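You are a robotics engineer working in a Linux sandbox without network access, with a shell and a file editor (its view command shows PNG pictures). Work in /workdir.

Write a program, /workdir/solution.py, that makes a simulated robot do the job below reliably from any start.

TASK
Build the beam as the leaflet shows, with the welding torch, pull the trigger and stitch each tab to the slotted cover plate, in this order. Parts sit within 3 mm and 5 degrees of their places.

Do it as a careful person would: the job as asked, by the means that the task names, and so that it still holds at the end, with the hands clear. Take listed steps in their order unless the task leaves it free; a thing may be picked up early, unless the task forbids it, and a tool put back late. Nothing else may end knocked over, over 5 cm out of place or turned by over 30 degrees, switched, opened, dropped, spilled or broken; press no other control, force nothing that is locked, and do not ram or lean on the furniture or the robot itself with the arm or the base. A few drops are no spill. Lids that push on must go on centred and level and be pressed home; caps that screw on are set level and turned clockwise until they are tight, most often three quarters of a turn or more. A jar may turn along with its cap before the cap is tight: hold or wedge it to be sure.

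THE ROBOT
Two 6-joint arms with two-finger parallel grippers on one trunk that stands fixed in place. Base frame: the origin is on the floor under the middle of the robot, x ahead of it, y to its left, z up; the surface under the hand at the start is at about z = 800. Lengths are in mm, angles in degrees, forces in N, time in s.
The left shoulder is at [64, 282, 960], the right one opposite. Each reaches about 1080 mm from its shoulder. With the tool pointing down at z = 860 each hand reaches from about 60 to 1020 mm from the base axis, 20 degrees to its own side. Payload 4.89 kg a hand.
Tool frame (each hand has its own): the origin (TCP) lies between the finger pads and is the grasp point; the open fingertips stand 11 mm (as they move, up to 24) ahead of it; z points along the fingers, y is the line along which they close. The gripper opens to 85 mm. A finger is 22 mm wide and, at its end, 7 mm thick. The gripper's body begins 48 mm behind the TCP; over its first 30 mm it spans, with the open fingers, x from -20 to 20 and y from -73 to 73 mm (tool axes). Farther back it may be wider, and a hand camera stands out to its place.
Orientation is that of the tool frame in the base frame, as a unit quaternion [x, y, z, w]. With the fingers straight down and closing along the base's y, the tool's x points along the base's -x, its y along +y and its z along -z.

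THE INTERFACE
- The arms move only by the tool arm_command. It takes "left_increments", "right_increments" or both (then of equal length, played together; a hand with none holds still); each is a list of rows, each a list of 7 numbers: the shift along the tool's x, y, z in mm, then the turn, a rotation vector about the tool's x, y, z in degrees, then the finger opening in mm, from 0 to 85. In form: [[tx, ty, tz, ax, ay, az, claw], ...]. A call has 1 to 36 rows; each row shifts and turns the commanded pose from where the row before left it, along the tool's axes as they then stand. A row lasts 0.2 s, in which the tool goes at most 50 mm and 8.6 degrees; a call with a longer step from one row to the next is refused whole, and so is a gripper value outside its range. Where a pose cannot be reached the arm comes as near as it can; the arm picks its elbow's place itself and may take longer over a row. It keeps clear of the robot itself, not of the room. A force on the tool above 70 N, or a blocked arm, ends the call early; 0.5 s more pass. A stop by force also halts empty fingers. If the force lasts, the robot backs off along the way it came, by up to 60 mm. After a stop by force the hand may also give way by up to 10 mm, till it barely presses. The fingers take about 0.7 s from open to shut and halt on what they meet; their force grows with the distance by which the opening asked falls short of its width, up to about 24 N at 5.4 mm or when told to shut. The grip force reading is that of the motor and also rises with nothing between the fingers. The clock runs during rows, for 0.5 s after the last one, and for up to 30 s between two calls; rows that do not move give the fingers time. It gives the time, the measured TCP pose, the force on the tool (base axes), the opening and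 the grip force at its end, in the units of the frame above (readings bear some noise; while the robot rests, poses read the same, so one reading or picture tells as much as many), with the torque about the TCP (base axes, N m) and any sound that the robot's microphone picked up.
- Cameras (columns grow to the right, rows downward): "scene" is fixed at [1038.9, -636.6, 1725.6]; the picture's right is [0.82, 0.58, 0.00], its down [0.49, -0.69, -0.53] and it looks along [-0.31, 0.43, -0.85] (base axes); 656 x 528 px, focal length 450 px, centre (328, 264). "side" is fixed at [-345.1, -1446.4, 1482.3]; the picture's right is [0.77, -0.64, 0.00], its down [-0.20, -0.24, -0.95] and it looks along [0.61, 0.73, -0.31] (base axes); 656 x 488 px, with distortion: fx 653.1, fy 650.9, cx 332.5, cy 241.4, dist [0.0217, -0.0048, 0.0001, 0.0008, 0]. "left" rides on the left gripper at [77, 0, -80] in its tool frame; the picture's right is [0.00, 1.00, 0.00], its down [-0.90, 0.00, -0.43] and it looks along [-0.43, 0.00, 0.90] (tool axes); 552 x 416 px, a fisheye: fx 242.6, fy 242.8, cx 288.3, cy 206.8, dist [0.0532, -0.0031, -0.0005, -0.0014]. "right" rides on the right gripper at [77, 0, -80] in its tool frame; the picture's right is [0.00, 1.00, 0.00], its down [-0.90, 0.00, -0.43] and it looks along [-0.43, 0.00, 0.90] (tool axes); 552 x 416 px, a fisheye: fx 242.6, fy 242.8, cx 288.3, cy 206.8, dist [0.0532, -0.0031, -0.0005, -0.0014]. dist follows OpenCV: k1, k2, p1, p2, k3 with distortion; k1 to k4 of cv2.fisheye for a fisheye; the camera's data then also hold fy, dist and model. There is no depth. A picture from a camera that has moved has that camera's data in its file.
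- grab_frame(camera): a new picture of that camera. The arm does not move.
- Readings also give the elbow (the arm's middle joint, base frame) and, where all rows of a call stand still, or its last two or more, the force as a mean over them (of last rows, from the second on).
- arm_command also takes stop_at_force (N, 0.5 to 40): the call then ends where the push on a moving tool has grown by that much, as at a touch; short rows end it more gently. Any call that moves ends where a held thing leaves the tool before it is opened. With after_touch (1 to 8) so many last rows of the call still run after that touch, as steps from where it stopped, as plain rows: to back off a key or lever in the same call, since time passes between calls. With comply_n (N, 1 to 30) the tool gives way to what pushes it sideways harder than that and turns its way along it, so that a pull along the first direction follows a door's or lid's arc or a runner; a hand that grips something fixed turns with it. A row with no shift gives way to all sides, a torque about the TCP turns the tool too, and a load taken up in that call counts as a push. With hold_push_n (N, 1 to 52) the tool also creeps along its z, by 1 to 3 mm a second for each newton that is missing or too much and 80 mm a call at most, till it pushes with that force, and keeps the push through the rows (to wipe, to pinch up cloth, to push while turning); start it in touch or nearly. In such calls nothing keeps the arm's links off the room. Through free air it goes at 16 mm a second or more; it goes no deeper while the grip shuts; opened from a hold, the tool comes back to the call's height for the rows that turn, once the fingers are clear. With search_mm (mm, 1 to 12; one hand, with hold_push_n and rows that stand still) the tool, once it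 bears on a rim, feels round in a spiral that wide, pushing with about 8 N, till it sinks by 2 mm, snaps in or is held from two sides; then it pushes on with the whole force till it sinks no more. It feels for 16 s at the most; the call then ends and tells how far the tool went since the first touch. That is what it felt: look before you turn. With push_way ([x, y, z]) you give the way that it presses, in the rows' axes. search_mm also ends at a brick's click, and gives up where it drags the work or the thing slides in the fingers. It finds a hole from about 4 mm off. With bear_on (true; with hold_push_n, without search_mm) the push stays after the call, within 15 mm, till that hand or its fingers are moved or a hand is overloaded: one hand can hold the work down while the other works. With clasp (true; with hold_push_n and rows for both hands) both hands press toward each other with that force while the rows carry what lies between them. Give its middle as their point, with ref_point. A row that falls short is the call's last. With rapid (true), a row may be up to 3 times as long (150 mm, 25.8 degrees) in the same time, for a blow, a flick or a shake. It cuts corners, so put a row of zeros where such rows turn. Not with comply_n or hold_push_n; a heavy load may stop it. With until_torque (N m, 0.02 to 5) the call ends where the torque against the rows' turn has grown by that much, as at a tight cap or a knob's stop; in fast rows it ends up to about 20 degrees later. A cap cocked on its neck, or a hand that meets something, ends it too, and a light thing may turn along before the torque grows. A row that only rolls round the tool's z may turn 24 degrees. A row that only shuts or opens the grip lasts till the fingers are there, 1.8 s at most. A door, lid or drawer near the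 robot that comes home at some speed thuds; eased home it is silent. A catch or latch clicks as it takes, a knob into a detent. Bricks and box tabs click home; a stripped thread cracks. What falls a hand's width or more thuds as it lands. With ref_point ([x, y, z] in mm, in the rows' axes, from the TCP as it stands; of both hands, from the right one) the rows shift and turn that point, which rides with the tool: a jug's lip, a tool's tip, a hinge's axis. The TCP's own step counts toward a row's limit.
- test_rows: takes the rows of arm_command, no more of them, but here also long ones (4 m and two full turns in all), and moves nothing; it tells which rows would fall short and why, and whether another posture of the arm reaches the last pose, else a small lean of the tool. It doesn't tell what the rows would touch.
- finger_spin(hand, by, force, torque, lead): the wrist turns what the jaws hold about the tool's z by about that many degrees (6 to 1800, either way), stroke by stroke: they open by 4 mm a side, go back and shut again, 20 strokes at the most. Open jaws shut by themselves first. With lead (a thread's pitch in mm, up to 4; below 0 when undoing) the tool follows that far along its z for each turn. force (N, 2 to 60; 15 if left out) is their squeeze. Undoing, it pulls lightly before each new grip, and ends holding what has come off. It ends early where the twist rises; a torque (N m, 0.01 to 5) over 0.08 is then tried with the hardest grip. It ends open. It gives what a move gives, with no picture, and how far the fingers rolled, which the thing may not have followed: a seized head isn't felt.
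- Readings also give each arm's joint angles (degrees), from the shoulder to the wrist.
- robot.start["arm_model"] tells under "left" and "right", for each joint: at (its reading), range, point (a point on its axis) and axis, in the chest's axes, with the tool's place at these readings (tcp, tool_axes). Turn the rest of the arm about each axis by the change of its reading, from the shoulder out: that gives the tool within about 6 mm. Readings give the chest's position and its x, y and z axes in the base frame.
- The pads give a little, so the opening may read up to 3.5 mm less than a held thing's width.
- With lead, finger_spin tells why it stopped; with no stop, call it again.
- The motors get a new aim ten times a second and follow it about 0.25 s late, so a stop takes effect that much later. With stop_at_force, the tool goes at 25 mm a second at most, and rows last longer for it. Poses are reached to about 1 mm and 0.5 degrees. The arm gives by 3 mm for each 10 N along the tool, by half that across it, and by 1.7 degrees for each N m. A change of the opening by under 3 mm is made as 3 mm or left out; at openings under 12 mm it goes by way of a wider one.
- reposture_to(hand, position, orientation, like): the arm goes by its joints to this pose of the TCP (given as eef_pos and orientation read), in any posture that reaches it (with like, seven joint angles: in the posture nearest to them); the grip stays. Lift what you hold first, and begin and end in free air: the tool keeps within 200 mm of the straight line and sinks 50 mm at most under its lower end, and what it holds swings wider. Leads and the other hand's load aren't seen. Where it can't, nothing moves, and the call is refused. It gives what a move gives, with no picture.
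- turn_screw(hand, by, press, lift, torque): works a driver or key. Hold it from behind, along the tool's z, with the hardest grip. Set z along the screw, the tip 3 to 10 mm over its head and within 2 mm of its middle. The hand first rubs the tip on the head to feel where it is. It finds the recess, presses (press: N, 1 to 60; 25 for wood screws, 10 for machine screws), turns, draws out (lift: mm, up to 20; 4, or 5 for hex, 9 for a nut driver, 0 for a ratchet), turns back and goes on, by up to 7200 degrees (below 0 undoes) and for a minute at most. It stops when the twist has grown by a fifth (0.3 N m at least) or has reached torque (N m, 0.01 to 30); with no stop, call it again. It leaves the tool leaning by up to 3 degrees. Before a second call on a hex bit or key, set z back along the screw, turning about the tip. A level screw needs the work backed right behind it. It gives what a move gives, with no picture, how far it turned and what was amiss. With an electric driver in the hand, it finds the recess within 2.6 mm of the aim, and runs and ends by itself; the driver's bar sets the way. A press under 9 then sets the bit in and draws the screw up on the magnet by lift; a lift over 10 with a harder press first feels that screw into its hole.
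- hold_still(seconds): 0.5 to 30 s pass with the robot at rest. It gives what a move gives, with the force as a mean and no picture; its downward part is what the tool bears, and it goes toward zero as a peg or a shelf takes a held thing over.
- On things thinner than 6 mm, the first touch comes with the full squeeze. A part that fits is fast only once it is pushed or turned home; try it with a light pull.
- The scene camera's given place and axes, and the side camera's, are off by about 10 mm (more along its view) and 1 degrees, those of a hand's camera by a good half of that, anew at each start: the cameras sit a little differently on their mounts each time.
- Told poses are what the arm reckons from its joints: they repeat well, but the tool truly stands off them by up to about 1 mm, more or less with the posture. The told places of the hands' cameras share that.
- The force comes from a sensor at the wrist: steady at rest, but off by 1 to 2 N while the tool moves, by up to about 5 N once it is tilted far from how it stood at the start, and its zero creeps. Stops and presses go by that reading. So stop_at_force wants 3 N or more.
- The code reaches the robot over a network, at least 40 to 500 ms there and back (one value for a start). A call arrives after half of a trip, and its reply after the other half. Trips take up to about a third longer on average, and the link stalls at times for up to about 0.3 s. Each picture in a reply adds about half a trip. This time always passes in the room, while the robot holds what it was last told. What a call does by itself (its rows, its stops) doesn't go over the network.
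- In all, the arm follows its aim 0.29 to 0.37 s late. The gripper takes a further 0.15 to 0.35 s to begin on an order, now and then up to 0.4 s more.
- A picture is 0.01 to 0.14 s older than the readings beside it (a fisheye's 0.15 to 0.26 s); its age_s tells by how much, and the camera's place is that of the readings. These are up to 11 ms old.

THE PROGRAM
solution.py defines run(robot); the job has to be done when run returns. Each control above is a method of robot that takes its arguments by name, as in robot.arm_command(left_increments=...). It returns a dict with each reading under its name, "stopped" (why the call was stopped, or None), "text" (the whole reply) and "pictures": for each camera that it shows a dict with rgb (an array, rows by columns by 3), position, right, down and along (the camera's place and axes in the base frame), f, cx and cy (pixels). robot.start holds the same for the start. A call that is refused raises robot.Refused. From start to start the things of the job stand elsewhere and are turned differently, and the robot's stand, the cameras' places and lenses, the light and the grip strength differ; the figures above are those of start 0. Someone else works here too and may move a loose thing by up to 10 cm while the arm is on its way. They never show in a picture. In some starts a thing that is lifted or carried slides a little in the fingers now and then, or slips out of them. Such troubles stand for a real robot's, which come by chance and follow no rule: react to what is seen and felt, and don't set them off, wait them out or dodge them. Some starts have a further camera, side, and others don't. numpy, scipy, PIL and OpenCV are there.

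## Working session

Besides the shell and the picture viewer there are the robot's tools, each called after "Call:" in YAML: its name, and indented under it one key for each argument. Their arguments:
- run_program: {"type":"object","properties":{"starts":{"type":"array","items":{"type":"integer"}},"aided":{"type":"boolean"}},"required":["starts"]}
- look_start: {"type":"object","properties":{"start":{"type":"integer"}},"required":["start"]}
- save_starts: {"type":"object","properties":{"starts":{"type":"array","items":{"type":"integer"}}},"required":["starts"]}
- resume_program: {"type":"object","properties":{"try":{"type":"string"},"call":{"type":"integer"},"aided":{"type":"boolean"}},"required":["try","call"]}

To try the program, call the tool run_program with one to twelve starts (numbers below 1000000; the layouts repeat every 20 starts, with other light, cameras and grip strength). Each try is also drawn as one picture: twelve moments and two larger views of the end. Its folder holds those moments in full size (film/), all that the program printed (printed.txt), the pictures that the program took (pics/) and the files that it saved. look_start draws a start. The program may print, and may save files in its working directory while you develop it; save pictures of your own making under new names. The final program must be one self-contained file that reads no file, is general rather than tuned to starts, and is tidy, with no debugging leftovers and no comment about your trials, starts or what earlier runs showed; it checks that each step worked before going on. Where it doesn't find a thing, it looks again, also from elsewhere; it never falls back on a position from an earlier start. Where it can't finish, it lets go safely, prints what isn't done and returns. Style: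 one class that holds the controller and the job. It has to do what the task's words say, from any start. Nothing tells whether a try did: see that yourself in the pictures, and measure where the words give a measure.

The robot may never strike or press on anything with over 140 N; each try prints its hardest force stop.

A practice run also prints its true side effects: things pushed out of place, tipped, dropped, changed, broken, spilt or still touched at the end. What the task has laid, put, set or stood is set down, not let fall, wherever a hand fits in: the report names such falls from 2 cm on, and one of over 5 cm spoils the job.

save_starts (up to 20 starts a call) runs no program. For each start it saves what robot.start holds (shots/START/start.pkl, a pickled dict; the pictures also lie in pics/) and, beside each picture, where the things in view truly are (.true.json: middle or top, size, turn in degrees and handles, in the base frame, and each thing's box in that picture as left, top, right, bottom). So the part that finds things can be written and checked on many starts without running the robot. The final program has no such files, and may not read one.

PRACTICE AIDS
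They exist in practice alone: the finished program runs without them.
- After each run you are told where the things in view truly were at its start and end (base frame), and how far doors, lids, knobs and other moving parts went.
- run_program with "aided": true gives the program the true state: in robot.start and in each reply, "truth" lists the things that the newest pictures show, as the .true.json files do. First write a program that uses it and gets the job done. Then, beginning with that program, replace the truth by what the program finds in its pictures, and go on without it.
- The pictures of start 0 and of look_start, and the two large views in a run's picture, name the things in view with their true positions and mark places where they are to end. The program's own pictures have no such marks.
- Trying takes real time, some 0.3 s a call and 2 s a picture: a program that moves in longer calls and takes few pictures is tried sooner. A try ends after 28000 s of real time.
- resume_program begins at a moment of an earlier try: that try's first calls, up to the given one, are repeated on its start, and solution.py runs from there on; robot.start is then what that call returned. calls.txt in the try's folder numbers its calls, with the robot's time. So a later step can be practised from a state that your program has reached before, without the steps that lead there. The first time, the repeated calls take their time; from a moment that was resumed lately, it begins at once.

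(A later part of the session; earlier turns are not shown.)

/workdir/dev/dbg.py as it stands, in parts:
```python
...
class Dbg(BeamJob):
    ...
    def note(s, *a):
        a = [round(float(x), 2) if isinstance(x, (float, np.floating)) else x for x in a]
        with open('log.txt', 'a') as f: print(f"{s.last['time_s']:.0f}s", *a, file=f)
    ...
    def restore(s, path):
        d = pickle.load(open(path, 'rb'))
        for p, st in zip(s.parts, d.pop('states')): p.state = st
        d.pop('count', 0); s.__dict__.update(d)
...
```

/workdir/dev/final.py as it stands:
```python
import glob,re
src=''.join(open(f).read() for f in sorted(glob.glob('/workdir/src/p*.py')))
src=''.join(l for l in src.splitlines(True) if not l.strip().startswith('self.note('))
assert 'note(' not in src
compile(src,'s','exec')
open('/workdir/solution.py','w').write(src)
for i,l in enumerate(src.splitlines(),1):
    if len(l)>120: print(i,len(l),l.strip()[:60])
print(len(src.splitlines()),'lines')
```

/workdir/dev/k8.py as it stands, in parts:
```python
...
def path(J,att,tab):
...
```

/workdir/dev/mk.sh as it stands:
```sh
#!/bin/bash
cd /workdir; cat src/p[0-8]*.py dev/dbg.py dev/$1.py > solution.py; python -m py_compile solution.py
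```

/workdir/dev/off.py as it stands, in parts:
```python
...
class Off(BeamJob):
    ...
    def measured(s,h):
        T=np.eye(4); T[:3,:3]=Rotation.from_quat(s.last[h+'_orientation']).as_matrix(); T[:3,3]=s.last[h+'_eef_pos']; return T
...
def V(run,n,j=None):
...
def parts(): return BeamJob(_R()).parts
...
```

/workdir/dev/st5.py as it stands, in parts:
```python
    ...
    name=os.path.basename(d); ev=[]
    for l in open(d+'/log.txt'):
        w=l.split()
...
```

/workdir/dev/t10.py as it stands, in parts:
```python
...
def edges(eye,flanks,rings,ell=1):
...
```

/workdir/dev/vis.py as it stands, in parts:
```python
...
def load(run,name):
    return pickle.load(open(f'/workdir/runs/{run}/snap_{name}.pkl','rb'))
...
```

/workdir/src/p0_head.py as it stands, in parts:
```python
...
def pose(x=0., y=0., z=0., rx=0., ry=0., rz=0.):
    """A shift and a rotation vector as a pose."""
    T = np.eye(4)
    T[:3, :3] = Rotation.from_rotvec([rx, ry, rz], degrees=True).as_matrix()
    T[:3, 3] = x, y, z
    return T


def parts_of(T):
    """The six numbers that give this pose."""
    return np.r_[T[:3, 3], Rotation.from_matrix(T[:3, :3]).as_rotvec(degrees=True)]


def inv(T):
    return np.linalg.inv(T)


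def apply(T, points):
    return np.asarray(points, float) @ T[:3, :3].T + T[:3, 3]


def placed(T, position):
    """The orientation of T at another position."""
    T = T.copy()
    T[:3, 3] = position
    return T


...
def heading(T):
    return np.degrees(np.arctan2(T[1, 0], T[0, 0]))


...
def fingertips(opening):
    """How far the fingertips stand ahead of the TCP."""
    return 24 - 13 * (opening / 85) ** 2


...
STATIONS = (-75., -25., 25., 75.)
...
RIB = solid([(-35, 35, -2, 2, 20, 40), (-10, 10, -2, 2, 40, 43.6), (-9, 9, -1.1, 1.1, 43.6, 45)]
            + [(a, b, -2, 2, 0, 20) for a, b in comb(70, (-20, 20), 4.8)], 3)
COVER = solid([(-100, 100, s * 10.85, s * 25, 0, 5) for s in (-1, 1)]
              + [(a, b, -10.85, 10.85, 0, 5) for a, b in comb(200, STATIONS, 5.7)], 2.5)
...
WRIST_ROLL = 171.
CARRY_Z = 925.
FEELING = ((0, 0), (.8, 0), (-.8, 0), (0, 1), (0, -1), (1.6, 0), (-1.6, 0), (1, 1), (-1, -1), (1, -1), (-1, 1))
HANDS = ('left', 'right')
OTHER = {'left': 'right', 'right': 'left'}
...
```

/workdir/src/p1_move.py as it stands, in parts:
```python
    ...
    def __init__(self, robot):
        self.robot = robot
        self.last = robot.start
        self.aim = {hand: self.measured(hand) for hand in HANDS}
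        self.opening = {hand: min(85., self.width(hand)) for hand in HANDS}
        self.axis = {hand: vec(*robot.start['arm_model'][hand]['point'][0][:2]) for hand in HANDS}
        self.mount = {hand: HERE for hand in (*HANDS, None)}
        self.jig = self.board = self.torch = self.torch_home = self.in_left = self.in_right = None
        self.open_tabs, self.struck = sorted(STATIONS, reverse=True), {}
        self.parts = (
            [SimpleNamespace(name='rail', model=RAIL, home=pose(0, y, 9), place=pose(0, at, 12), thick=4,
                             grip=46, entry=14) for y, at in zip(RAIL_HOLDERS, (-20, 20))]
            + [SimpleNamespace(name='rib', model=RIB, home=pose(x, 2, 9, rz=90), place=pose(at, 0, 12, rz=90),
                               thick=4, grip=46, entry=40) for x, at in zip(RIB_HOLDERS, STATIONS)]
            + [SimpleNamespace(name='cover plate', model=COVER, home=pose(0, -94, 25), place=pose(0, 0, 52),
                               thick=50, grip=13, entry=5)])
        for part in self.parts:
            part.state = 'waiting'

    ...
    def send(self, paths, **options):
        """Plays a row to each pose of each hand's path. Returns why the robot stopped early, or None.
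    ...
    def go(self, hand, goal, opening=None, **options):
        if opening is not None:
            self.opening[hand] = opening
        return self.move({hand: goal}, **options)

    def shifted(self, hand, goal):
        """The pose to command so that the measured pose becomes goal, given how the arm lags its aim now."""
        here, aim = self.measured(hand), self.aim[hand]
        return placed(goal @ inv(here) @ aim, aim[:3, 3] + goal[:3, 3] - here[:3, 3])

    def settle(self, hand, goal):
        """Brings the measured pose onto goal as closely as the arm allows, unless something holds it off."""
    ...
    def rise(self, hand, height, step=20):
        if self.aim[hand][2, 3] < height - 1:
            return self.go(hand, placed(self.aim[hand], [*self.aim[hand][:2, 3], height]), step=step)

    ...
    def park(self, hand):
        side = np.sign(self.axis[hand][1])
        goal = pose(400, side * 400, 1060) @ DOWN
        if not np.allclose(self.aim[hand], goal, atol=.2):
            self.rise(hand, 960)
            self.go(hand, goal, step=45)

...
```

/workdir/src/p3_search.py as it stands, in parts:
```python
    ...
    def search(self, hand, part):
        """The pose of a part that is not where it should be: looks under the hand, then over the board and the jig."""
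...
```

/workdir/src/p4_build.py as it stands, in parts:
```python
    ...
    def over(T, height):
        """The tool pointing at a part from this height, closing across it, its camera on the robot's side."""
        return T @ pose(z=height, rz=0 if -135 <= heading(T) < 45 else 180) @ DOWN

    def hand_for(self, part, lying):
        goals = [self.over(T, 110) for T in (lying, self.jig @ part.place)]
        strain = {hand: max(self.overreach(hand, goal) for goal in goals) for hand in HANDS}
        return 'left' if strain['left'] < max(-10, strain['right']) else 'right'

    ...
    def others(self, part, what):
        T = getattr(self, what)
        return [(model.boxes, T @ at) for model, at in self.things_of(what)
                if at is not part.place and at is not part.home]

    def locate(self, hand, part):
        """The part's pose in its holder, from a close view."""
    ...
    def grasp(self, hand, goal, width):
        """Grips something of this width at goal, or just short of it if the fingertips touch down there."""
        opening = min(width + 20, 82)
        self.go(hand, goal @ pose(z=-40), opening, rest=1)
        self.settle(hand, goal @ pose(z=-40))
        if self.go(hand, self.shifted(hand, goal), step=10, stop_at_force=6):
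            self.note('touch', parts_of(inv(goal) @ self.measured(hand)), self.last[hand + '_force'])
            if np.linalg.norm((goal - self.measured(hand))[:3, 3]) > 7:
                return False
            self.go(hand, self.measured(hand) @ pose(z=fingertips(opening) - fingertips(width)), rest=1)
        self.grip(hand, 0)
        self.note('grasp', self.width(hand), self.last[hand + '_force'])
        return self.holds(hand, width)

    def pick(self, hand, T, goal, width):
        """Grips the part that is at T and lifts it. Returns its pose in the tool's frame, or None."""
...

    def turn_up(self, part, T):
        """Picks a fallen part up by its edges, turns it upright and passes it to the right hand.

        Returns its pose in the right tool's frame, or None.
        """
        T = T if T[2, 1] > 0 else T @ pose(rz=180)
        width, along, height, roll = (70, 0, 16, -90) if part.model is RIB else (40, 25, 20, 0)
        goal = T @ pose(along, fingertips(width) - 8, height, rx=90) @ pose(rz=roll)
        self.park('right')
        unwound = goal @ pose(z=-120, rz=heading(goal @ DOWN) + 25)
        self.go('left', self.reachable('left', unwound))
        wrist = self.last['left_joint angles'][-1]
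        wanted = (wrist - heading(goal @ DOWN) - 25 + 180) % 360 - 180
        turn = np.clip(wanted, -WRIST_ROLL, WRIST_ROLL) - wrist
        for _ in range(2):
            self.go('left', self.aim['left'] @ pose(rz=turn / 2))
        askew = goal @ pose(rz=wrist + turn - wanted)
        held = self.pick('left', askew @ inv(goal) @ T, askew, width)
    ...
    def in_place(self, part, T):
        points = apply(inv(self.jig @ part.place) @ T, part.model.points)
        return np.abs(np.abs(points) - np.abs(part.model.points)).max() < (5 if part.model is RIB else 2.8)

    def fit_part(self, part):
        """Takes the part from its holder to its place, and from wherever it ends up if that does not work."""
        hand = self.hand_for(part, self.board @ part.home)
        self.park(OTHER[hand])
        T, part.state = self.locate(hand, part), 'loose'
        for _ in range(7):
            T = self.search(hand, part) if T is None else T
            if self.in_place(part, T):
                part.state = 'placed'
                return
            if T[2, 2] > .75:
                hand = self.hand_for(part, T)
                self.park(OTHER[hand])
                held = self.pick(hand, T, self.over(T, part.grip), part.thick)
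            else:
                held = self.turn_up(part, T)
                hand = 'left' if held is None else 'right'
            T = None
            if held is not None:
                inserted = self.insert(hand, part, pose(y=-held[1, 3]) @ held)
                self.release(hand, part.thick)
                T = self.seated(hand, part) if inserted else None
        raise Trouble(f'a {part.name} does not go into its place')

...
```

View /workdir/pics/a.png

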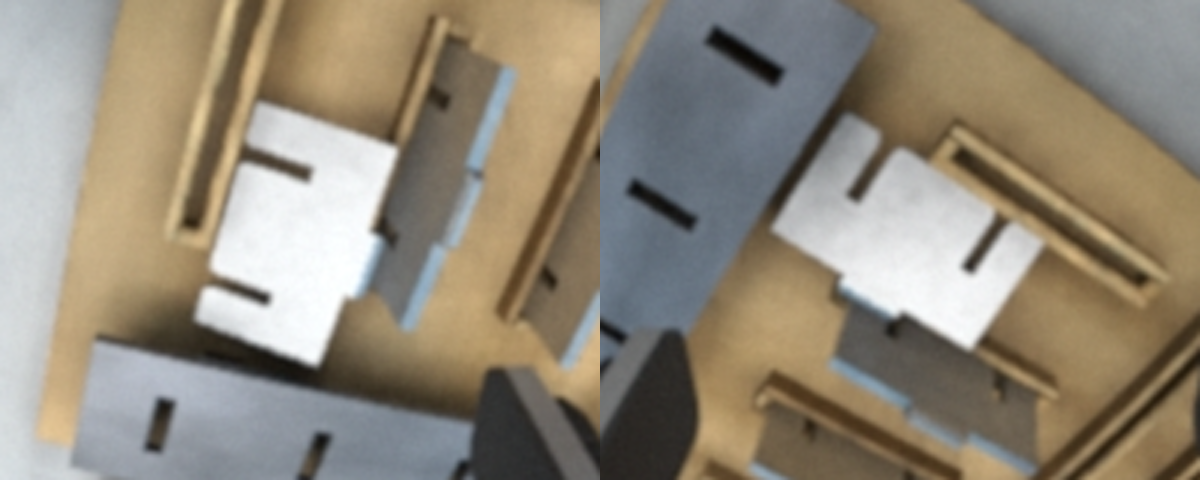

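```bash
cd /workdir; python - <<'E'
p='src/p4_build.py'
s=open(p).read()

s=s.replace('''    def hand_for(self, part, lying):''','''    def grip_on(self, part, T):
        """How to grip a part that is at T, from above if it is upright and else by its edges.

        Returns the tool's pose, the width between the fingers and how far along the part they are.
        """
        if T[2, 2] > UPRIGHT:
            return self.over(T, part.grip), part.thick, 0
        width, along, height, roll = (70, 0, 16, -90) if part.model is RIB else (40, 25, 20, 0)
        return T @ pose(along, fingertips(width) - 8, height, rx=90) @ pose(rz=roll), width, along

    def hand_for(self, part, lying):''')

s=s.replace('''        T = T if T[2, 1] > 0 else T @ pose(rz=180)
        width, along, height, roll = (70, 0, 16, -90) if part.model is RIB else (40, 25, 20, 0)
        goal = T @ pose(along, fingertips(width) - 8, height, rx=90) @ pose(rz=roll)
        self.park('right')
''','''        goal, width, along = self.grip_on(part, T)
        self.park('right')
''')

s=s.replace('''        self.settle(hand, goal @ pose(z=-40))
        if self.go(hand, self.shifted(hand, goal), step=10, stop_at_force=6):
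            self.note('touch', parts_of(inv(goal) @ self.measured(hand)), self.last[hand + '_force'])
            if np.linalg.norm((goal - self.measured(hand))[:3, 3]) > 7:
                return False
''','''        self.settle(hand, goal @ pose(z=-40))
        if self.go(hand, self.shifted(hand, goal), step=10, stop_at_force=6):
            self.note('touch', parts_of(inv(goal) @ self.measured(hand)), self.last[hand + '_force'])
            if np.linalg.norm((goal - self.measured(hand))[:3, 3]) > 7:
                self.blocked = True
                return False
''')

s=s.replace('''    def turn_up(self, part, T):''','''    def buried(self, part, points):
        """How many of the points lie within the board, the jig or the other parts."""
        inside = False
        for boxes, T in self.others(part, 'board') + self.others(part, 'jig'):
            near = apply(inv(T), points)[:, None]
            inside |= ((near > boxes[..., 0] + .5) & (near < boxes[..., 1] - .5)).all(2).any(1)
        return np.sum(inside)

    def way_out(self, part, T):
        """The shortest shift that makes room for the fingers round a lying part; None if it needs or has none."""
        goal, width, _ = self.grip_on(part, T)
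        half, tip = min(width + 20, 82) / 2, fingertips(width) - 9
        fingers = apply(goal, [(x, side * (half + y), tip - back) for x in np.linspace(-11, 11, 8) for side in (-1, 1)
                               for back in range(0, 40, 3) for y in np.linspace(0, 7.5 + back / 4, 4)])
        if not self.blocked and not self.buried(part, fingers):
            return None
        body = apply(T, part.model.points) + (0, 0, 2)
        touching, ways = self.buried(part, body), [(self.board @ pose(rz=turn))[:3, 0] for turn in range(0, 360, 30)]
        for far in range(3, 61, 3):
            ways = [way for way in ways if self.buried(part, body + far * way) <= touching + 8]
            for way in ways if far >= 15 else ():
                if not any(self.buried(part, fingers + (far - less) * way) for less in (0, 4, 8)):
                    return far * way
        return None

    def slide(self, part, T, shift):
        """Slides a part that lies at T by this shift, pressing on its middle with the shut fingertips."""
        hand, middle = self.hand_for(part, T), apply(T, part.model.points).mean(0)
        goal = self.over(pose(*middle, rz=heading(self.grip_on(part, T)[0])), fingertips(0))
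        self.park(OTHER[hand])
        self.go(hand, placed(goal, [*goal[:2, 3], CARRY_Z]), 1)
        self.settle(hand, pose(z=25) @ goal)
        if self.go(hand, pose(z=-35) @ self.aim[hand], step=4, stop_at_force=5):
            self.note('press', parts_of(inv(goal) @ self.measured(hand)), self.last[hand + '_force'], shift)
            shares = np.clip(np.linspace(-.4, 1.2, 25), 0, 1)
            self.send({hand: [pose(*share * shift) @ self.aim[hand] for share in shares]}, hold_push_n=8)
            self.note('slid', parts_of(inv(goal) @ self.measured(hand)), self.last[hand + '_force'], self.last['text'][-300:])
            self.aim[hand] = self.measured(hand)
        self.rise(hand, CARRY_Z)

    def turn_up(self, part, T):''')

old=s[s.index("        for _ in range(7):\n            T = self.search"):s.index("            T = None\n            if held is not None:")]
new='''        for _ in range(9):
            T = self.search(hand, part) if T is None else T
            if self.in_place(part, T):
                part.state = 'placed'
                return
            upright = T[2, 2] > UPRIGHT
            T = T if upright or T[2, 1] > 0 else T @ pose(rz=180)
            shift = self.way_out(part, T) if part.model is COVER or not upright else None
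            hand, held, self.blocked = self.hand_for(part, T), None, False
            if shift is not None:
                self.park(OTHER[hand])
                self.slide(hand, part, T, shift)
            elif upright:
                self.park(OTHER[hand])
                held = self.pick(hand, T, self.over(T, part.grip), part.thick)
            else:
                held = self.turn_up(part, T)
                hand = 'left' if held is None else 'right'
'''
s=s.replace(old,new)
s=s.replace('''    def slide(self, part, T, shift):''','''    def slide(self, hand, part, T, shift):''').replace("        hand, middle = self.hand_for(part, T), apply(T, part.model.points).mean(0)\n","        middle = apply(T, part.model.points).mean(0)\n").replace('''fingertips(0))
        self.park(OTHER[hand])
''','''fingertips(0))
''')
s=s.replace("        T, part.state = self.locate(hand, part), 'loose'\n","        T, part.state, self.blocked = self.locate(hand, part), 'loose', False\n")
open(p,'w').write(s)
p='src/p0_head.py'
s=open(p).read()
s=s.replace("CARRY_Z = 925.\n","CARRY_Z = 925.\nUPRIGHT = .75  # the cosine of the most that a part may lean to be gripped from above\n")
s=s.replace("        self.open_tabs, self.struck = sorted(STATIONS, reverse=True), {}\n","        self.open_tabs, self.struck, self.blocked = sorted(STATIONS, reverse=True), {}, False\n")
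open(p,'w').write(s)
E
python dev/final.py; cd dev; cat > wo.py <<'E'
from off import *
import os
for d in sorted(glob.glob('/workdir/runs/06[68]*')+glob.glob('/workdir/runs/075*')):
    name=os.path.basename(d); n=None; kind=None; seen=0
    if not os.path.exists(d+'/log.txt'): continue
    L=open(d+'/log.txt').read().split('\n')
    for i,l in enumerate(L):
        w=l.split()
        if len(w)>2 and w[1]=='pic': n=int(w[2])
        if len(w)>2 and (w[1]=='closer' or (w[1]=='locate' and 'cover' in l and '075' in name)):
            j,v=V(name,n); j.blocked=False
            part=next((p for p in j.parts if p.state=='loose'),j.parts[-1])
            T=pose(*map(float,l[l.index('[')+1:l.index(']')].split())) if w[1]=='closer' else j.board@part.home
            if w[1]=='closer' and float(w[-1])<.7: continue
            up=T[2,2]>UPRIGHT
            if up and part.model is not COVER: continue
            T=T if up or T[2,1]>0 else T@pose(rz=180)
            t=time.time(); s=j.way_out(part,T); t=time.time()-t
            j.blocked=True; s2=j.way_out(part,T)
            nxt=next((' '.join(x.split()[1:6]) for x in L[i+1:i+6] if ' touch ' in x or ' grasp ' in x),'')
            print(name[:3],name[9:],part.name[:5],T[:3,3].round(),round(T[2,2],2),'->',s,s2,round(t,1),'|',nxt)
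E
python wo.py
```

```text
1337 lines
066 34 rib [-13.  -2.  13.] -0.02 -> None [15.    0.01  0.  ] 0.0 | grasp 70.0 [-3.2, 6.8, 13.8]
068 40 cover [661. -44. 819.] 0.99 -> [ 9.   15.59  0.  ] [ 9.   15.59  0.  ] 0.2 | touch [ -0.12 0.12 -40.18
068 40 cover [661. -44. 819.] 0.99 -> [-0.01 18.    0.  ] [-0.01 18.    0.  ] 0.2 | touch [ -0.15 -0.04 -39.98
068 40 cover [661. -44. 819.] 0.99 -> [-0.01 18.    0.  ] [-0.01 18.    0.  ] 0.2 | touch [ -0.07 0.24 -40.06
068 40 cover [661. -44. 818.] 0.99 -> [-0.01 18.    0.  ] [-0.01 18.    0.  ] 0.2 | touch [ -1.13 -0.83 -39.6
068 40 cover [661. -44. 819.] 0.99 -> [-0.01 18.    0.  ] [-0.01 18.    0.  ] 0.2 | touch [ -0.51 0.29 -39.99
068 40 cover [661. -44. 819.] 0.99 -> [-0.01 18.    0.  ] [-0.01 18.    0.  ] 0.2 | touch [ -0.02 0.33 -39.76
068 42 rib [616.  95. 822.] -0.02 -> None [15.    0.18  0.  ] 0.0 | grasp 69.9 [-12.1, -0.7, 17.1]
068 42 cover [604.  35. 825.] 1.0 -> None [15.    0.15  0.  ] 0.0 | grasp 49.8 [-1.4, 0.9, -0.2]
068 44 rail [711. 316. 822.] -0.0 -> None [15.   -0.02  0.  ] 0.0 | touch [ 0.34 -0.14 -2.31
068 44 rail [709. 316. 822.] -0.01 -> None [15.   -0.02  0.  ] 0.0 | grasp 40.1 [-1.8, -3.8, 10.1]
068 44 cover [696.  34. 857.] 0.98 -> None [15.   -0.04  0.  ] 0.0 | grasp 50.0 [0.7, 0.8, -0.1]
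075 80 cover [665. -10. 825.] 1.0 -> None [15. -0.  0.] 0.0 | grasp 49.9 [-1.2, 0.4, 0.7]
075 83 rib [542. 105. 812.] 0.26 -> [-0.03 21.    0.  ] [-0.03 21.    0.  ] 0.1 | touch [ -0.96 0.36 -20.64
075 83 rib [542. 105. 812.] 0.26 -> [-0.03 21.    0.  ] [-0.03 21.    0.  ] 0.1 | touch [ -0.49 -0.19 -20.48
075 83 rib [542. 105. 812.] 0.26 -> [-0.03 21.    0.  ] [-0.03 21.    0.  ] 0.1 | touch [ 0.09 -0.3 -20.76
075 83 rib [542. 105. 812.] 0.26 -> [-0.03 21.    0.  ] [-0.03 21.    0.  ] 0.1 | touch [ -0.52 -0.44 -20.54
075 83 rib [542. 105. 813.] 0.25 -> [-0.03 21.    0.  ] [-0.03 21.    0.  ] 0.1 | touch [ -0.62 0.53 -20.17
075 83 rib [542. 105. 812.] 0.27 -> [-0.03 21.    0.  ] [-0.03 21.    0.  ] 0.1 | touch [ -0.21 0.71 -20.81
075 84 cover [715. 141. 825.] 1.0 -> None [15.   -0.03  0.  ] 0.0 | grasp 50.0 [0.2, 0.1, -0.1]
075 85 cover [716.  -9. 825.] 1.0 -> None [15.    0.09  0.  ] 0.0 | grasp 49.6 [0.3, 0.0, 0.3]
075 92 cover [715. 191. 825.] 1.0 -> None [15.    0.05  0.  ] 0.0 | grasp 50.0 [-1.0, 0.5, 0.1]
075 95 cover [765.  40. 825.] 1.0 -> None [15.    0.02  0.  ] 0.0 | grasp 50.0 [-1.9, -0.2, 0.1]
```

```bash
cd /workdir; tail -14 runs/075_start83/calls.txt | head -8; tail -2 runs/068_start40/calls.txt; tail -1 runs/068_start40/log.txt; cat > dev/cont.py <<'E'
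import glob
def run(robot):
    j = Dbg(robot)
    for d in glob.glob('/workdir/runs/0[67]*/end.pkl'):
        last = [l for l in open(d[:-7] + 'log.txt') if 'KEEP end' in l]
        if last and abs(float(last[-1].split('s')[0]) - robot.start['time_s']) < 1.5 and 'loose' in pickle.load(open(d, 'rb'))['states']: break
    else: raise SystemExit('no state')
    print(d); j.restore(d)
    try:
        for part in j.parts:
            if part.state == 'loose':
                part.state = 'waiting'; j.fit_part(part); k = j.parts.index(part) if 0 else [p is part for p in j.parts].index(True)
                if k < 5: j.fit_part(j.parts[k + 1])
                break
        print('built')
    except Trouble as t: print(t)
E
dev/mk.sh cont
```

```text
282 602.2 s arm_command
283 604.1 s arm_command
284 605.9 s arm_command
285 608.2 s arm_command
286 609.8 s arm_command
287 612.1 s arm_command
288 614.1 s arm_command
289 618.2 s arm_command
544 1211.9 s arm_command
545 1213.2 s arm_command
1213s KEEP end
```

Call:
resume_program:
  try: "075_start83"
  call: 288

```text
start 83: the program ran to its end; ended at 1229 s after 217 calls; force stops 0; side effects: none; picture: runs/076_start83/film.png
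truly, at the start (base frame, mm): long notched rail middle [615.0, 247.0, 829.0], turned 0.0 degrees; long notched rail middle [615.0, 207.0, 829.0], turned 0.0 degrees; short cross rib middle [534.0, 137.0, 831.0], turned -90.0 degrees; short cross rib middle [588.0, 137.0, 831.0], turned -90.0 degrees; short cross rib middle [642.0, 137.0, 831.0], turned -90.0 degrees; short cross rib middle [696.0, 137.0, 831.0], turned -90.0 degrees; slotted cover plate middle [615.0, 41.0, 827.0], turned 0.0 degrees; welding torch middle [745.0, -291.0, 814.0], turned -144.0 degrees; trigger mode dial middle [730.0, 445.0, 1068.0], turned to 0.0 degrees (shut 0.0, open 70.0); steel test coupon middle [693.0, -368.0, 803.0], turned -99.0 degrees; steel test coupon middle [550.0, -335.0, 803.0], turned -86.0 degrees; torch trigger middle [761.0, -368.0, 815.0], slid to -0.0 (shut 0.0, open 4.0); welding magnet middle [555.0, 326.0, 808.0], turned 10.0 degrees; beam jig middle [585.0, -135.0, 813.0], turned -90.0 degrees; beam parts board middle [615.0, 135.0, 812.0], turned -90.0 degrees; gas nozzle middle [720.0, -117.0, 813.0], turned -144.0 degrees
truly, at the end (base frame, mm): long notched rail middle [565.0, -136.0, 832.0], turned -90.0 degrees; long notched rail middle [605.0, -137.0, 832.0], turned -90.0 degrees; short cross rib middle [566.0, 107.0, 817.0], turned -90.0 degrees; short cross rib middle [592.0, 138.0, 832.0], turned -90.0 degrees; short cross rib middle [643.0, 138.0, 831.0], turned -90.0 degrees; short cross rib middle [697.0, 138.0, 831.0], turned -90.0 degrees; slotted cover plate middle [616.0, 42.0, 827.0], turned 0.0 degrees; welding torch middle [745.0, -291.0, 814.0], turned -144.0 degrees; beam parts board middle [616.0, 136.0, 812.0], turned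 -90.0 degrees; welding magnet middle [555.0, 326.0, 808.0], turned 10.0 degrees; beam jig middle [585.0, -137.0, 813.0], turned -90.0 degrees; leaflet middle [865.0, 110.0, 933.0], turned -90.0 degrees; steel test coupon middle [550.0, -335.0, 803.0], turned -86.0 degrees; gas nozzle middle [720.0, -117.0, 813.0], turned -144.0 degrees; wire brush middle [545.0, -600.0, 820.0], turned 93.0 degrees; magnetic earth clamp middle [545.0, 465.0, 831.0], turned -90.0 degrees
truly, parts that move: trigger mode dial turns from 0 (shut) to 70 (open) degrees: 0 at the start, 0 to 0 on the way, 0 at the end; torch trigger slides from 0 (shut) to 4 (open) mm: -0 at the start, -0 to -0 on the way, -0 at the end; welder power switch turns from 0 (shut) to 90 (open) degrees: 90 at the start, 90 to 90 on the way, 90 at the end
/workdir/runs/075_start83/end.pkl
a rib does not go into its place
```

Call:
resume_program:
  try: "068_start40"
  call: 545

```text
start 40: the program ran to its end; ended at 1266 s after 13 calls; force stops 0; side effects: none; picture: runs/077_start40/film.png
truly, at the start (base frame, mm): long notched rail middle [665.0, 197.0, 829.0], turned 0.0 degrees; long notched rail middle [665.0, 157.0, 829.0], turned 0.0 degrees; short cross rib middle [584.0, 87.0, 831.0], turned -90.0 degrees; short cross rib middle [638.0, 87.0, 831.0], turned -90.0 degrees; short cross rib middle [692.0, 87.0, 831.0], turned -90.0 degrees; short cross rib middle [746.0, 87.0, 831.0], turned -90.0 degrees; slotted cover plate middle [665.0, -9.0, 827.0], turned 0.0 degrees; welding torch middle [795.0, -341.0, 814.0], turned -144.0 degrees; welding magnet middle [605.0, 276.0, 808.0], turned 10.0 degrees; beam parts board middle [665.0, 85.0, 812.0], turned -90.0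 degrees; gas test button middle [782.0, 462.0, 985.0], slid to -0.0 (shut 0.0, open 4.0); magnetic earth clamp middle [595.0, 415.0, 831.0], turned -90.0 degrees; steel test coupon middle [600.0, -385.0, 803.0], turned -86.0 degrees; current dial middle [780.0, 515.0, 1068.0], turned to 100.0 degrees (shut 0.0, open 200.0); steel test coupon middle [682.0, -393.0, 803.0], turned -94.0 degrees; beam jig middle [635.0, -185.0, 813.0], turned -90.0 degrees
truly, at the end (base frame, mm): long notched rail middle [615.0, -186.0, 832.0], turned -90.0 degrees; long notched rail middle [655.0, -186.0, 832.0], turned -90.0 degrees; short cross rib middle [635.0, -261.0, 835.0], turned 0.0 degrees; short cross rib middle [635.0, -211.0, 834.0], turned 0.0 degrees; short cross rib middle [635.0, -161.0, 834.0], turned 0.0 degrees; short cross rib middle [635.0, -111.0, 834.0], turned 0.0 degrees; slotted cover plate middle [662.0, -44.0, 821.0], turned -9.0 degrees; welding torch middle [795.0, -341.0, 814.0], turned -144.0 degrees; steel test coupon middle [600.0, -385.0, 803.0], turned -86.0 degrees; beam parts board middle [665.0, 85.0, 812.0], turned -90.0 degrees; welding magnet middle [605.0, 276.0, 808.0], turned 10.0 degrees; wire brush middle [595.0, -650.0, 820.0], turned 93.0 degrees; steel test coupon middle [682.0, -393.0, 803.0], turned -94.0 degrees; beam jig middle [635.0, -186.0, 813.0], turned -90.0 degrees; pliers middle [682.0, -612.0, 808.0], turned -82.0 degrees; magnetic earth clamp middle [595.0, 415.0, 831.0], turned -90.0 degrees
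truly, parts that move: gas test button slides from 0 (shut) to 4 (open) mm: -0 at the start, -0 to -0 on the way, -0 at the end; current dial turns from 0 (shut) to 200 (open) degrees: 100 at the start, 100 to 100 on the way, 100 at the end; torch trigger slides from 0 (shut) to 4 (open) mm: -0 at the start, -0 to -0 on the way, -0 at the end; welder power switch turns from 0 (shut) to 90 (open) degrees: 90 at the start, 90 to 90 on the way, 90 at the end; trigger mode dial turns from 0 (shut) to 70 (open) degrees: 0 at the start, 0 to 0 on the way, 0 at the end
/workdir/runs/068_start40/end.pkl
the board was not found
```

```bash
cd /workdir; grep -v " pic \|s search" runs/076_start83/log.txt | cut -c1-330 | head -24; echo; grep -v " pic " runs/077_start40/log.txt | grep -v "  try" | cut -c1-150 | head
```

```text
618s refresh board [-0.49  0.07 -0.  ] 0.68
618s locate rib [-0.06  1.09 -0.02 -0.06  0.01 -0.07] 0.49
668s   closer [542.47 105.09 811.84  57.1   57.51  75.45] 0.88
680s press [ 0.85 -0.03 -2.94  0.    0.   -0.42] [-0.1, 0.4, 1.4] [-0.03 21.    0.  ]
685s slid [ 0.81 18.97 -3.04  0.34 -0.12 -0.3 ] [-3.8, -3.9, 10.0] _finger_force: 0.0
right_joint angles: [-19.7, -24.5, 0.0, 121.0, 96.5, 90.1, -19.6]
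right_elbow: [-102.9, -354.1, 1347.2]
left joints allow a turn about the tool's z of: [190.0, -150.0]
chest position: [-0.2, -0.0, 960.0]
chest axes: [[1.0, 0.0, 0.0003], [0.0, 1.0, 0.0002], [-0.0003, -0.0002, 1.0]]
691s SYNC left [ 0.42 -0.42 -3.28  0.46  0.04  0.21] [ 0.54 -0.5  -3.28  0.47 -0.08  0.21]
736s   closer [542.34 105.2  812.28  57.45  57.38  76.16] 0.89
748s press [-0.28  0.1  -2.6  -0.23  0.23  0.12] [-0.2, -0.1, 1.6] [-0.03 21.    0.  ]
753s slid [ 0.12 19.4  -2.6   0.11  0.11  0.24] [-2.3, -3.9, 7.1] _finger_force: 0.0
right_joint angles: [-19.7, -24.5, 0.0, 121.0, 96.5, 90.1, -19.6]
right_elbow: [-102.9, -354.1, 1347.2]
left joints allow a turn about the tool's z of: [190.0, -150.0]
chest position: [-0.2, -0.0, 960.0]
chest axes: [[1.0, 0.0, 0.0002], [0.0, 1.0, 0.0001], [-0.0002, -0.0001, 1.0]]
759s SYNC left [ 0.38 -1.52 -2.85  0.33  0.26  0.1 ] [ 0.38 -1.52 -2.95  0.33  0.26  0.1 ]
804s   closer [542.35 105.36 812.28  57.56  57.81  75.63] 0.9
816s press [ 0.28 -0.74 -2.74 -0.23  0.11 -0.29] [-0.4, 0.7, 1.9] [-0.03 21.    0.  ]
821s slid [ 0.8  19.16 -2.64  0.11  0.11 -0.17] [-2.2, -4.5, 6.8] _finger_force: 0.1
right_joint angles: [-19.7, -24.5, 0.0, 121.0, 96.5, 90.1, -19.6]

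1215s refresh board [-0.17  1.06 -0.08] 0.32
1215s refresh board [-0.19  1.05 -0.08] 0.32
1219s spot board 0.66
1230s spot board 0.66
1241s spot board 0.66
1253s spot board 0.66
1265s spot board 0.66
```

```bash
cd /workdir; ls; wc -l src/*; cat src/p4_build.py
```

```text
__pycache__
dev
final_072.py
pics
runs
shots
solution.py
src
src_bak_071
start0
  181 src/p0_head.py
  146 src/p1_move.py
  198 src/p2_see.py
  141 src/p3_find.py
   86 src/p3_search.py
  276 src/p4_build.py
  140 src/p5_torch.py
  144 src/p6_weld.py
   48 src/p7_job.py
    4 src/p9_run.py
 1364 total

    # ------------------------------------------------------------------ building

    @staticmethod
    def over(T, height):
        """The tool pointing at a part from this height, closing across it, its camera on the robot's side."""
        return T @ pose(z=height, rz=0 if -135 <= heading(T) < 45 else 180) @ DOWN

    def grip_on(self, part, T):
        """How to grip a part that is at T, from above if it is upright and else by its edges.

        Returns the tool's pose, the width between the fingers and how far along the part they are.
        """
        if T[2, 2] > UPRIGHT:
            return self.over(T, part.grip), part.thick, 0
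        width, along, height, roll = (70, 0, 16, -90) if part.model is RIB else (40, 25, 20, 0)
        return T @ pose(along, fingertips(width) - 8, height, rx=90) @ pose(rz=roll), width, along

    def hand_for(self, part, lying):
        goals = [self.over(T, 110) for T in (lying, self.jig @ part.place)]
        strain = {hand: max(self.overreach(hand, goal) for goal in goals) for hand in HANDS}
        return 'left' if strain['left'] < max(-10, strain['right']) else 'right'

    def look_beside(self, hand, T, opening):
        """A view of a standing part from a little to one side, so that its face shows."""
        goal = placed(self.over(T, 0), [*T[:2, 3], CARRY_Z])
        aside = goal[:3, 1] * -np.sign(goal[:3, 1] @ vec(1, .5, 0))
        return self.look_from(hand, pose(*35 * aside) @ goal, opening)

    def others(self, part, what):
        T = getattr(self, what)
        return [(model.boxes, T @ at) for model, at in self.things_of(what)
                if at is not part.place and at is not part.home]

    def locate(self, hand, part):
        """The part's pose in its holder, from a close view."""
        for _ in range(3):
            view = self.look_beside(hand, self.board @ part.home, part.thick + 26)
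            if self.refresh(view, 'board'):
                T, share = self.fit([view], [(part.model, HERE)], self.board @ part.home, (2, 1, .3, .3, .3, 1),
                                    (3, 2, 2), self.others(part, 'board'))
                self.note('locate', part.name, parts_of(inv(self.board @ part.home) @ T), share)
                return T if share > .55 else None
            self.find(hand, 'board')
        raise Trouble('the board does not stay in sight')

    def holds(self, hand, width):
        return abs(self.width(hand) - width) < 2.5

    def grasp(self, hand, goal, width):
        """Grips something of this width at goal, or just short of it if the fingertips touch down there."""
        opening = min(width + 20, 82)
        self.go(hand, goal @ pose(z=-40), opening, rest=1)
        self.settle(hand, goal @ pose(z=-40))
        if self.go(hand, self.shifted(hand, goal), step=10, stop_at_force=6):
            self.note('touch', parts_of(inv(goal) @ self.measured(hand)), self.last[hand + '_force'])
            if np.linalg.norm((goal - self.measured(hand))[:3, 3]) > 7:
                self.blocked = True
                return False
            self.go(hand, self.measured(hand) @ pose(z=fingertips(opening) - fingertips(width)), rest=1)
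        self.grip(hand, 0)
        self.note('grasp', self.width(hand), self.last[hand + '_force'])
        return self.holds(hand, width)

    def pick(self, hand, T, goal, width):
        """Grips the part that is at T and lifts it. Returns its pose in the tool's frame, or None."""
        if self.grasp(hand, goal, width):
            held = inv(self.measured(hand)) @ T
            self.rise(hand, self.aim[hand][2, 3] + 20, step=7)
            if self.holds(hand, width):
                self.rise(hand, CARRY_Z, step=15)
            if self.holds(hand, width):
                return held
        self.release(hand, width)
        return None

    def release(self, hand, width):
        self.grip(hand, min(85, width + 14))
        self.rise(hand, CARRY_Z)

    def buried(self, part, points):
        """How many of the points lie within the board, the jig or the other parts."""
        inside = False
        for boxes, T in self.others(part, 'board') + self.others(part, 'jig'):
            near = apply(inv(T), points)[:, None]
            inside |= ((near > boxes[..., 0] + .5) & (near < boxes[..., 1] - .5)).all(2).any(1)
        return np.sum(inside)

    def way_out(self, part, T):
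        """The shortest shift that makes room for the fingers round a lying part; None if it needs or has none."""
        goal, width, _ = self.grip_on(part, T)
        half, tip = min(width + 20, 82) / 2, fingertips(width) - 9
        fingers = apply(goal, [(x, side * (half + y), tip - back) for x in np.linspace(-11, 11, 8) for side in (-1, 1)
                               for back in range(0, 40, 3) for y in np.linspace(0, 7.5 + back / 4, 4)])
        if not self.blocked and not self.buried(part, fingers):
            return None
        body = apply(T, part.model.points) + (0, 0, 2)
        touching, ways = self.buried(part, body), [(self.board @ pose(rz=turn))[:3, 0] for turn in range(0, 360, 30)]
        for far in range(3, 61, 3):
            ways = [way for way in ways if self.buried(part, body + far * way) <= touching + 8]
            for way in ways if far >= 15 else ():
                if not any(self.buried(part, fingers + (far - less) * way) for less in (0, 4, 8)):
                    return far * way
        return None

    def slide(self, hand, part, T, shift):
        """Slides a part that lies at T by this shift, pressing on its middle with the shut fingertips."""
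        middle = apply(T, part.model.points).mean(0)
        goal = self.over(pose(*middle, rz=heading(self.grip_on(part, T)[0])), fingertips(0))
        self.go(hand, placed(goal, [*goal[:2, 3], CARRY_Z]), 1)
        self.settle(hand, pose(z=25) @ goal)
        if self.go(hand, pose(z=-35) @ self.aim[hand], step=4, stop_at_force=5):
            self.note('press', parts_of(inv(goal) @ self.measured(hand)), self.last[hand + '_force'], shift)
            shares = np.clip(np.linspace(-.4, 1.2, 25), 0, 1)
            self.send({hand: [pose(*share * shift) @ self.aim[hand] for share in shares]}, hold_push_n=8)
            self.note('slid', parts_of(inv(goal) @ self.measured(hand)), self.last[hand + '_force'], self.last['text'][-300:])
            self.aim[hand] = self.measured(hand)
        self.rise(hand, CARRY_Z)

    def turn_up(self, part, T):
        """Picks a fallen part up by its edges, turns it upright and passes it to the right hand.

        Returns its pose in the right tool's frame, or None.
        """
        goal, width, along = self.grip_on(part, T)
        self.park('right')
        unwound = goal @ pose(z=-120, rz=heading(goal @ DOWN) + 25)
        self.go('left', self.reachable('left', unwound))
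        wrist = self.last['left_joint angles'][-1]
        wanted = (wrist - heading(goal @ DOWN) - 25 + 180) % 360 - 180
        turn = np.clip(wanted, -WRIST_ROLL, WRIST_ROLL) - wrist
        for _ in range(2):
            self.go('left', self.aim['left'] @ pose(rz=turn / 2))
        askew = goal @ pose(rz=wrist + turn - wanted)
        held = self.pick('left', askew @ inv(goal) @ T, askew, width)
        if held is None:
            return None
        stage = pose(600, 0, 990, rz=65)
        lifted = self.reachable('left', placed(askew, [*askew[:2, 3], 980]))
        for goal in (lifted, lifted @ pose(rz=-turn / 2), pose(600, 60, 1000, rz=-25) @ DOWN, stage @ inv(held)):
            self.go('left', goal, step=20, turn=6)
            if not self.holds('left', width):
                return None
        stage, thing = stage @ pose(-along), [(part.model, pose(along))]
        for _ in range(3):
            views = [self.look_from('right', self.over(stage, 130), part.thick + 20), self.picture('left')]
            if not self.holds('left', width):
                return None
            T = self.lock_on(views, thing, stage, spread(x=(4, 2), y=(4, 2), z=(4, 2), rx=(16, 4)), 1.5, (4,) * 6)
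            T, share = self.fit(views, thing, T, (4,) * 6, (3, 2, 2))
            self.note('stage', parts_of(inv(stage) @ T), share)
            if share > .55 and self.grasp('right', self.over(T, part.grip), part.thick):
                self.grip('left', min(85, width + 20))
                self.go('left', self.aim['left'] @ pose(z=-90), step=20)
                self.park('left')
                return inv(self.measured('right')) @ T @ pose(along)
            self.grip('right', part.thick + 20)
        raise Trouble(f'a {part.name} could not be passed on')

    def in_hand(self, view, part, held):
        """The held part's pose in the tool's frame. Only the cover plate shows how far it has slid."""
        thing, T, slack = [(part.model, HERE)], view.tool @ held, (0, 1, 0, 0, 0, .3)
        if part.model is COVER:
            T = self.best_of([view], thing, T, [(0, 0, z, 0, 0, 0) for z in np.arange(-9, 2.)], .8)
            slack = (1, 1, 2, 1, 1, .3)
        T, share = self.fit([view], thing, T, slack, (3, 2, 2))
        self.note('in hand', parts_of(inv(view.tool @ held) @ T), share)
        return inv(view.tool) @ T if share > .5 else held

    def seat_pose(self, part, held):
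        """The tool's pose with the held part in its place."""
        goals = [self.jig @ part.place @ pose(rz=flip) @ inv(held) for flip in (0, 180)]
        return max(goals, key=lambda goal: goal[:3, 0] @ vec(-1, 1, 0))

    def line_up(self, hand, part, held, clearance):
        """Holds the part just over its place, measuring part and jig in the same picture. None if it is lost."""
        for _ in range(4):
            goal = self.seat_pose(part, held)
            view = self.look_from(hand, placed(goal, [*goal[:2, 3], CARRY_Z]))
            if not self.holds(hand, part.thick):
                return None
            held = self.in_hand(view, part, held)
            if not self.refresh(view, 'jig', [(part.model.boxes, view.tool @ held)]):
                self.find(hand, 'jig')
                continue
            if np.linalg.norm((self.seat_pose(part, held) - view.tool)[:2, 3]) > 15:
                continue
            self.go(hand, self.shifted(hand, pose(z=clearance) @ self.seat_pose(part, held)), step=12, rest=2)
            view = self.picture(hand)
            if not self.holds(hand, part.thick):
                return None
            held = self.in_hand(view, part, held)
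            if self.refresh(view, 'jig', [(part.model.boxes, view.tool @ held)]):
                if np.linalg.norm((self.seat_pose(part, held) - view.tool)[:2, 3]) < 5:
                    return held
            self.rise(hand, CARRY_Z)
        raise Trouble('the jig does not stay in sight')

    def insert(self, hand, part, held):
        """Lowers the part into its place, feeling round for it where it stops short. False if it is lost."""
        for _ in range(3):
            held = self.line_up(hand, part, held, part.entry + 10)
            if held is None:
                return False
            seat, short = self.seat_pose(part, held), part.entry
            for x, y in FEELING:
                if y and short < part.entry - 2.5:
                    continue
                goal = seat @ pose(x, y)
                self.settle(hand, placed(goal, [*goal[:2, 3], self.measured(hand)[2, 3]]))
                self.go(hand, self.shifted(hand, pose(z=-3) @ goal), step=4, stop_at_force=6)
                short = self.measured(hand)[2, 3] - seat[2, 3]
                self.note('insert', (x, y), round(short, 1), parts_of(inv(goal) @ self.measured(hand)), self.last[hand + '_force'])
                if short < (15 if part.model is RIB else 2.5) or not self.holds(hand, part.thick):
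                    return True
                self.go(hand, pose(z=4) @ self.aim[hand], step=5, rest=1)
            if short < part.entry - 2.5:
                self.go(hand, self.shifted(hand, pose(z=-3) @ seat), step=4, stop_at_force=6)
                return True
            self.rise(hand, CARRY_Z, step=10)
        raise Trouble(f'a {part.name} does not go into its place')

    def seated(self, hand, part):
        """The part's pose near its place in the jig, from a close view, or None."""
        place = self.jig @ part.place
        view = self.look_beside(hand, place, None)
        self.refresh(view, 'jig', [(part.model.boxes, place)])
        place, thing, screens = self.jig @ part.place, [(part.model, HERE)], self.others(part, 'jig')
        changes = [(x, 0, z, 0, 0, 0) for x in (-2, 0, 2) for z in range(43)]
        T = self.best_of([view], thing, place, changes, 1, screens)
        T, share = self.fit([view], thing, T, (2, 1, 3, 2, 2, 1), (3, 2, 2), screens)
        self.note('seated', parts_of(inv(place) @ T), share)
        return T if share > .45 else None

    def in_place(self, part, T):
        points = apply(inv(self.jig @ part.place) @ T, part.model.points)
        return np.abs(np.abs(points) - np.abs(part.model.points)).max() < (5 if part.model is RIB else 2.8)

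    def fit_part(self, part):
        """Takes the part from its holder to its place, and from wherever it ends up if that does not work."""
        hand = self.hand_for(part, self.board @ part.home)
        self.park(OTHER[hand])
        T, part.state, self.blocked = self.locate(hand, part), 'loose', False
        for _ in range(9):
            T = self.search(hand, part) if T is None else T
            if self.in_place(part, T):
                part.state = 'placed'
                return
            upright = T[2, 2] > UPRIGHT
            T = T if upright or T[2, 1] > 0 else T @ pose(rz=180)
            shift = self.way_out(part, T) if part.model is COVER or not upright else None
            hand, held, self.blocked = self.hand_for(part, T), None, False
            if shift is not None:
                self.park(OTHER[hand])
                self.slide(hand, part, T, shift)
            elif upright:
                self.park(OTHER[hand])
                held = self.pick(hand, T, self.over(T, part.grip), part.thick)
            else:
                held = self.turn_up(part, T)
                hand = 'left' if held is None else 'right'
            T = None
            if held is not None:
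                inserted = self.insert(hand, part, pose(y=-held[1, 3]) @ held)
                self.release(hand, part.thick)
                T = self.seated(hand, part) if inserted else None
        raise Trouble(f'a {part.name} does not go into its place')

    def build(self):
        self.park('left')
        self.calibrate('right')
        self.park('right')
        self.calibrate('left')
        self.find('left', 'board')
        for part in self.parts:
            self.fit_part(part)
```

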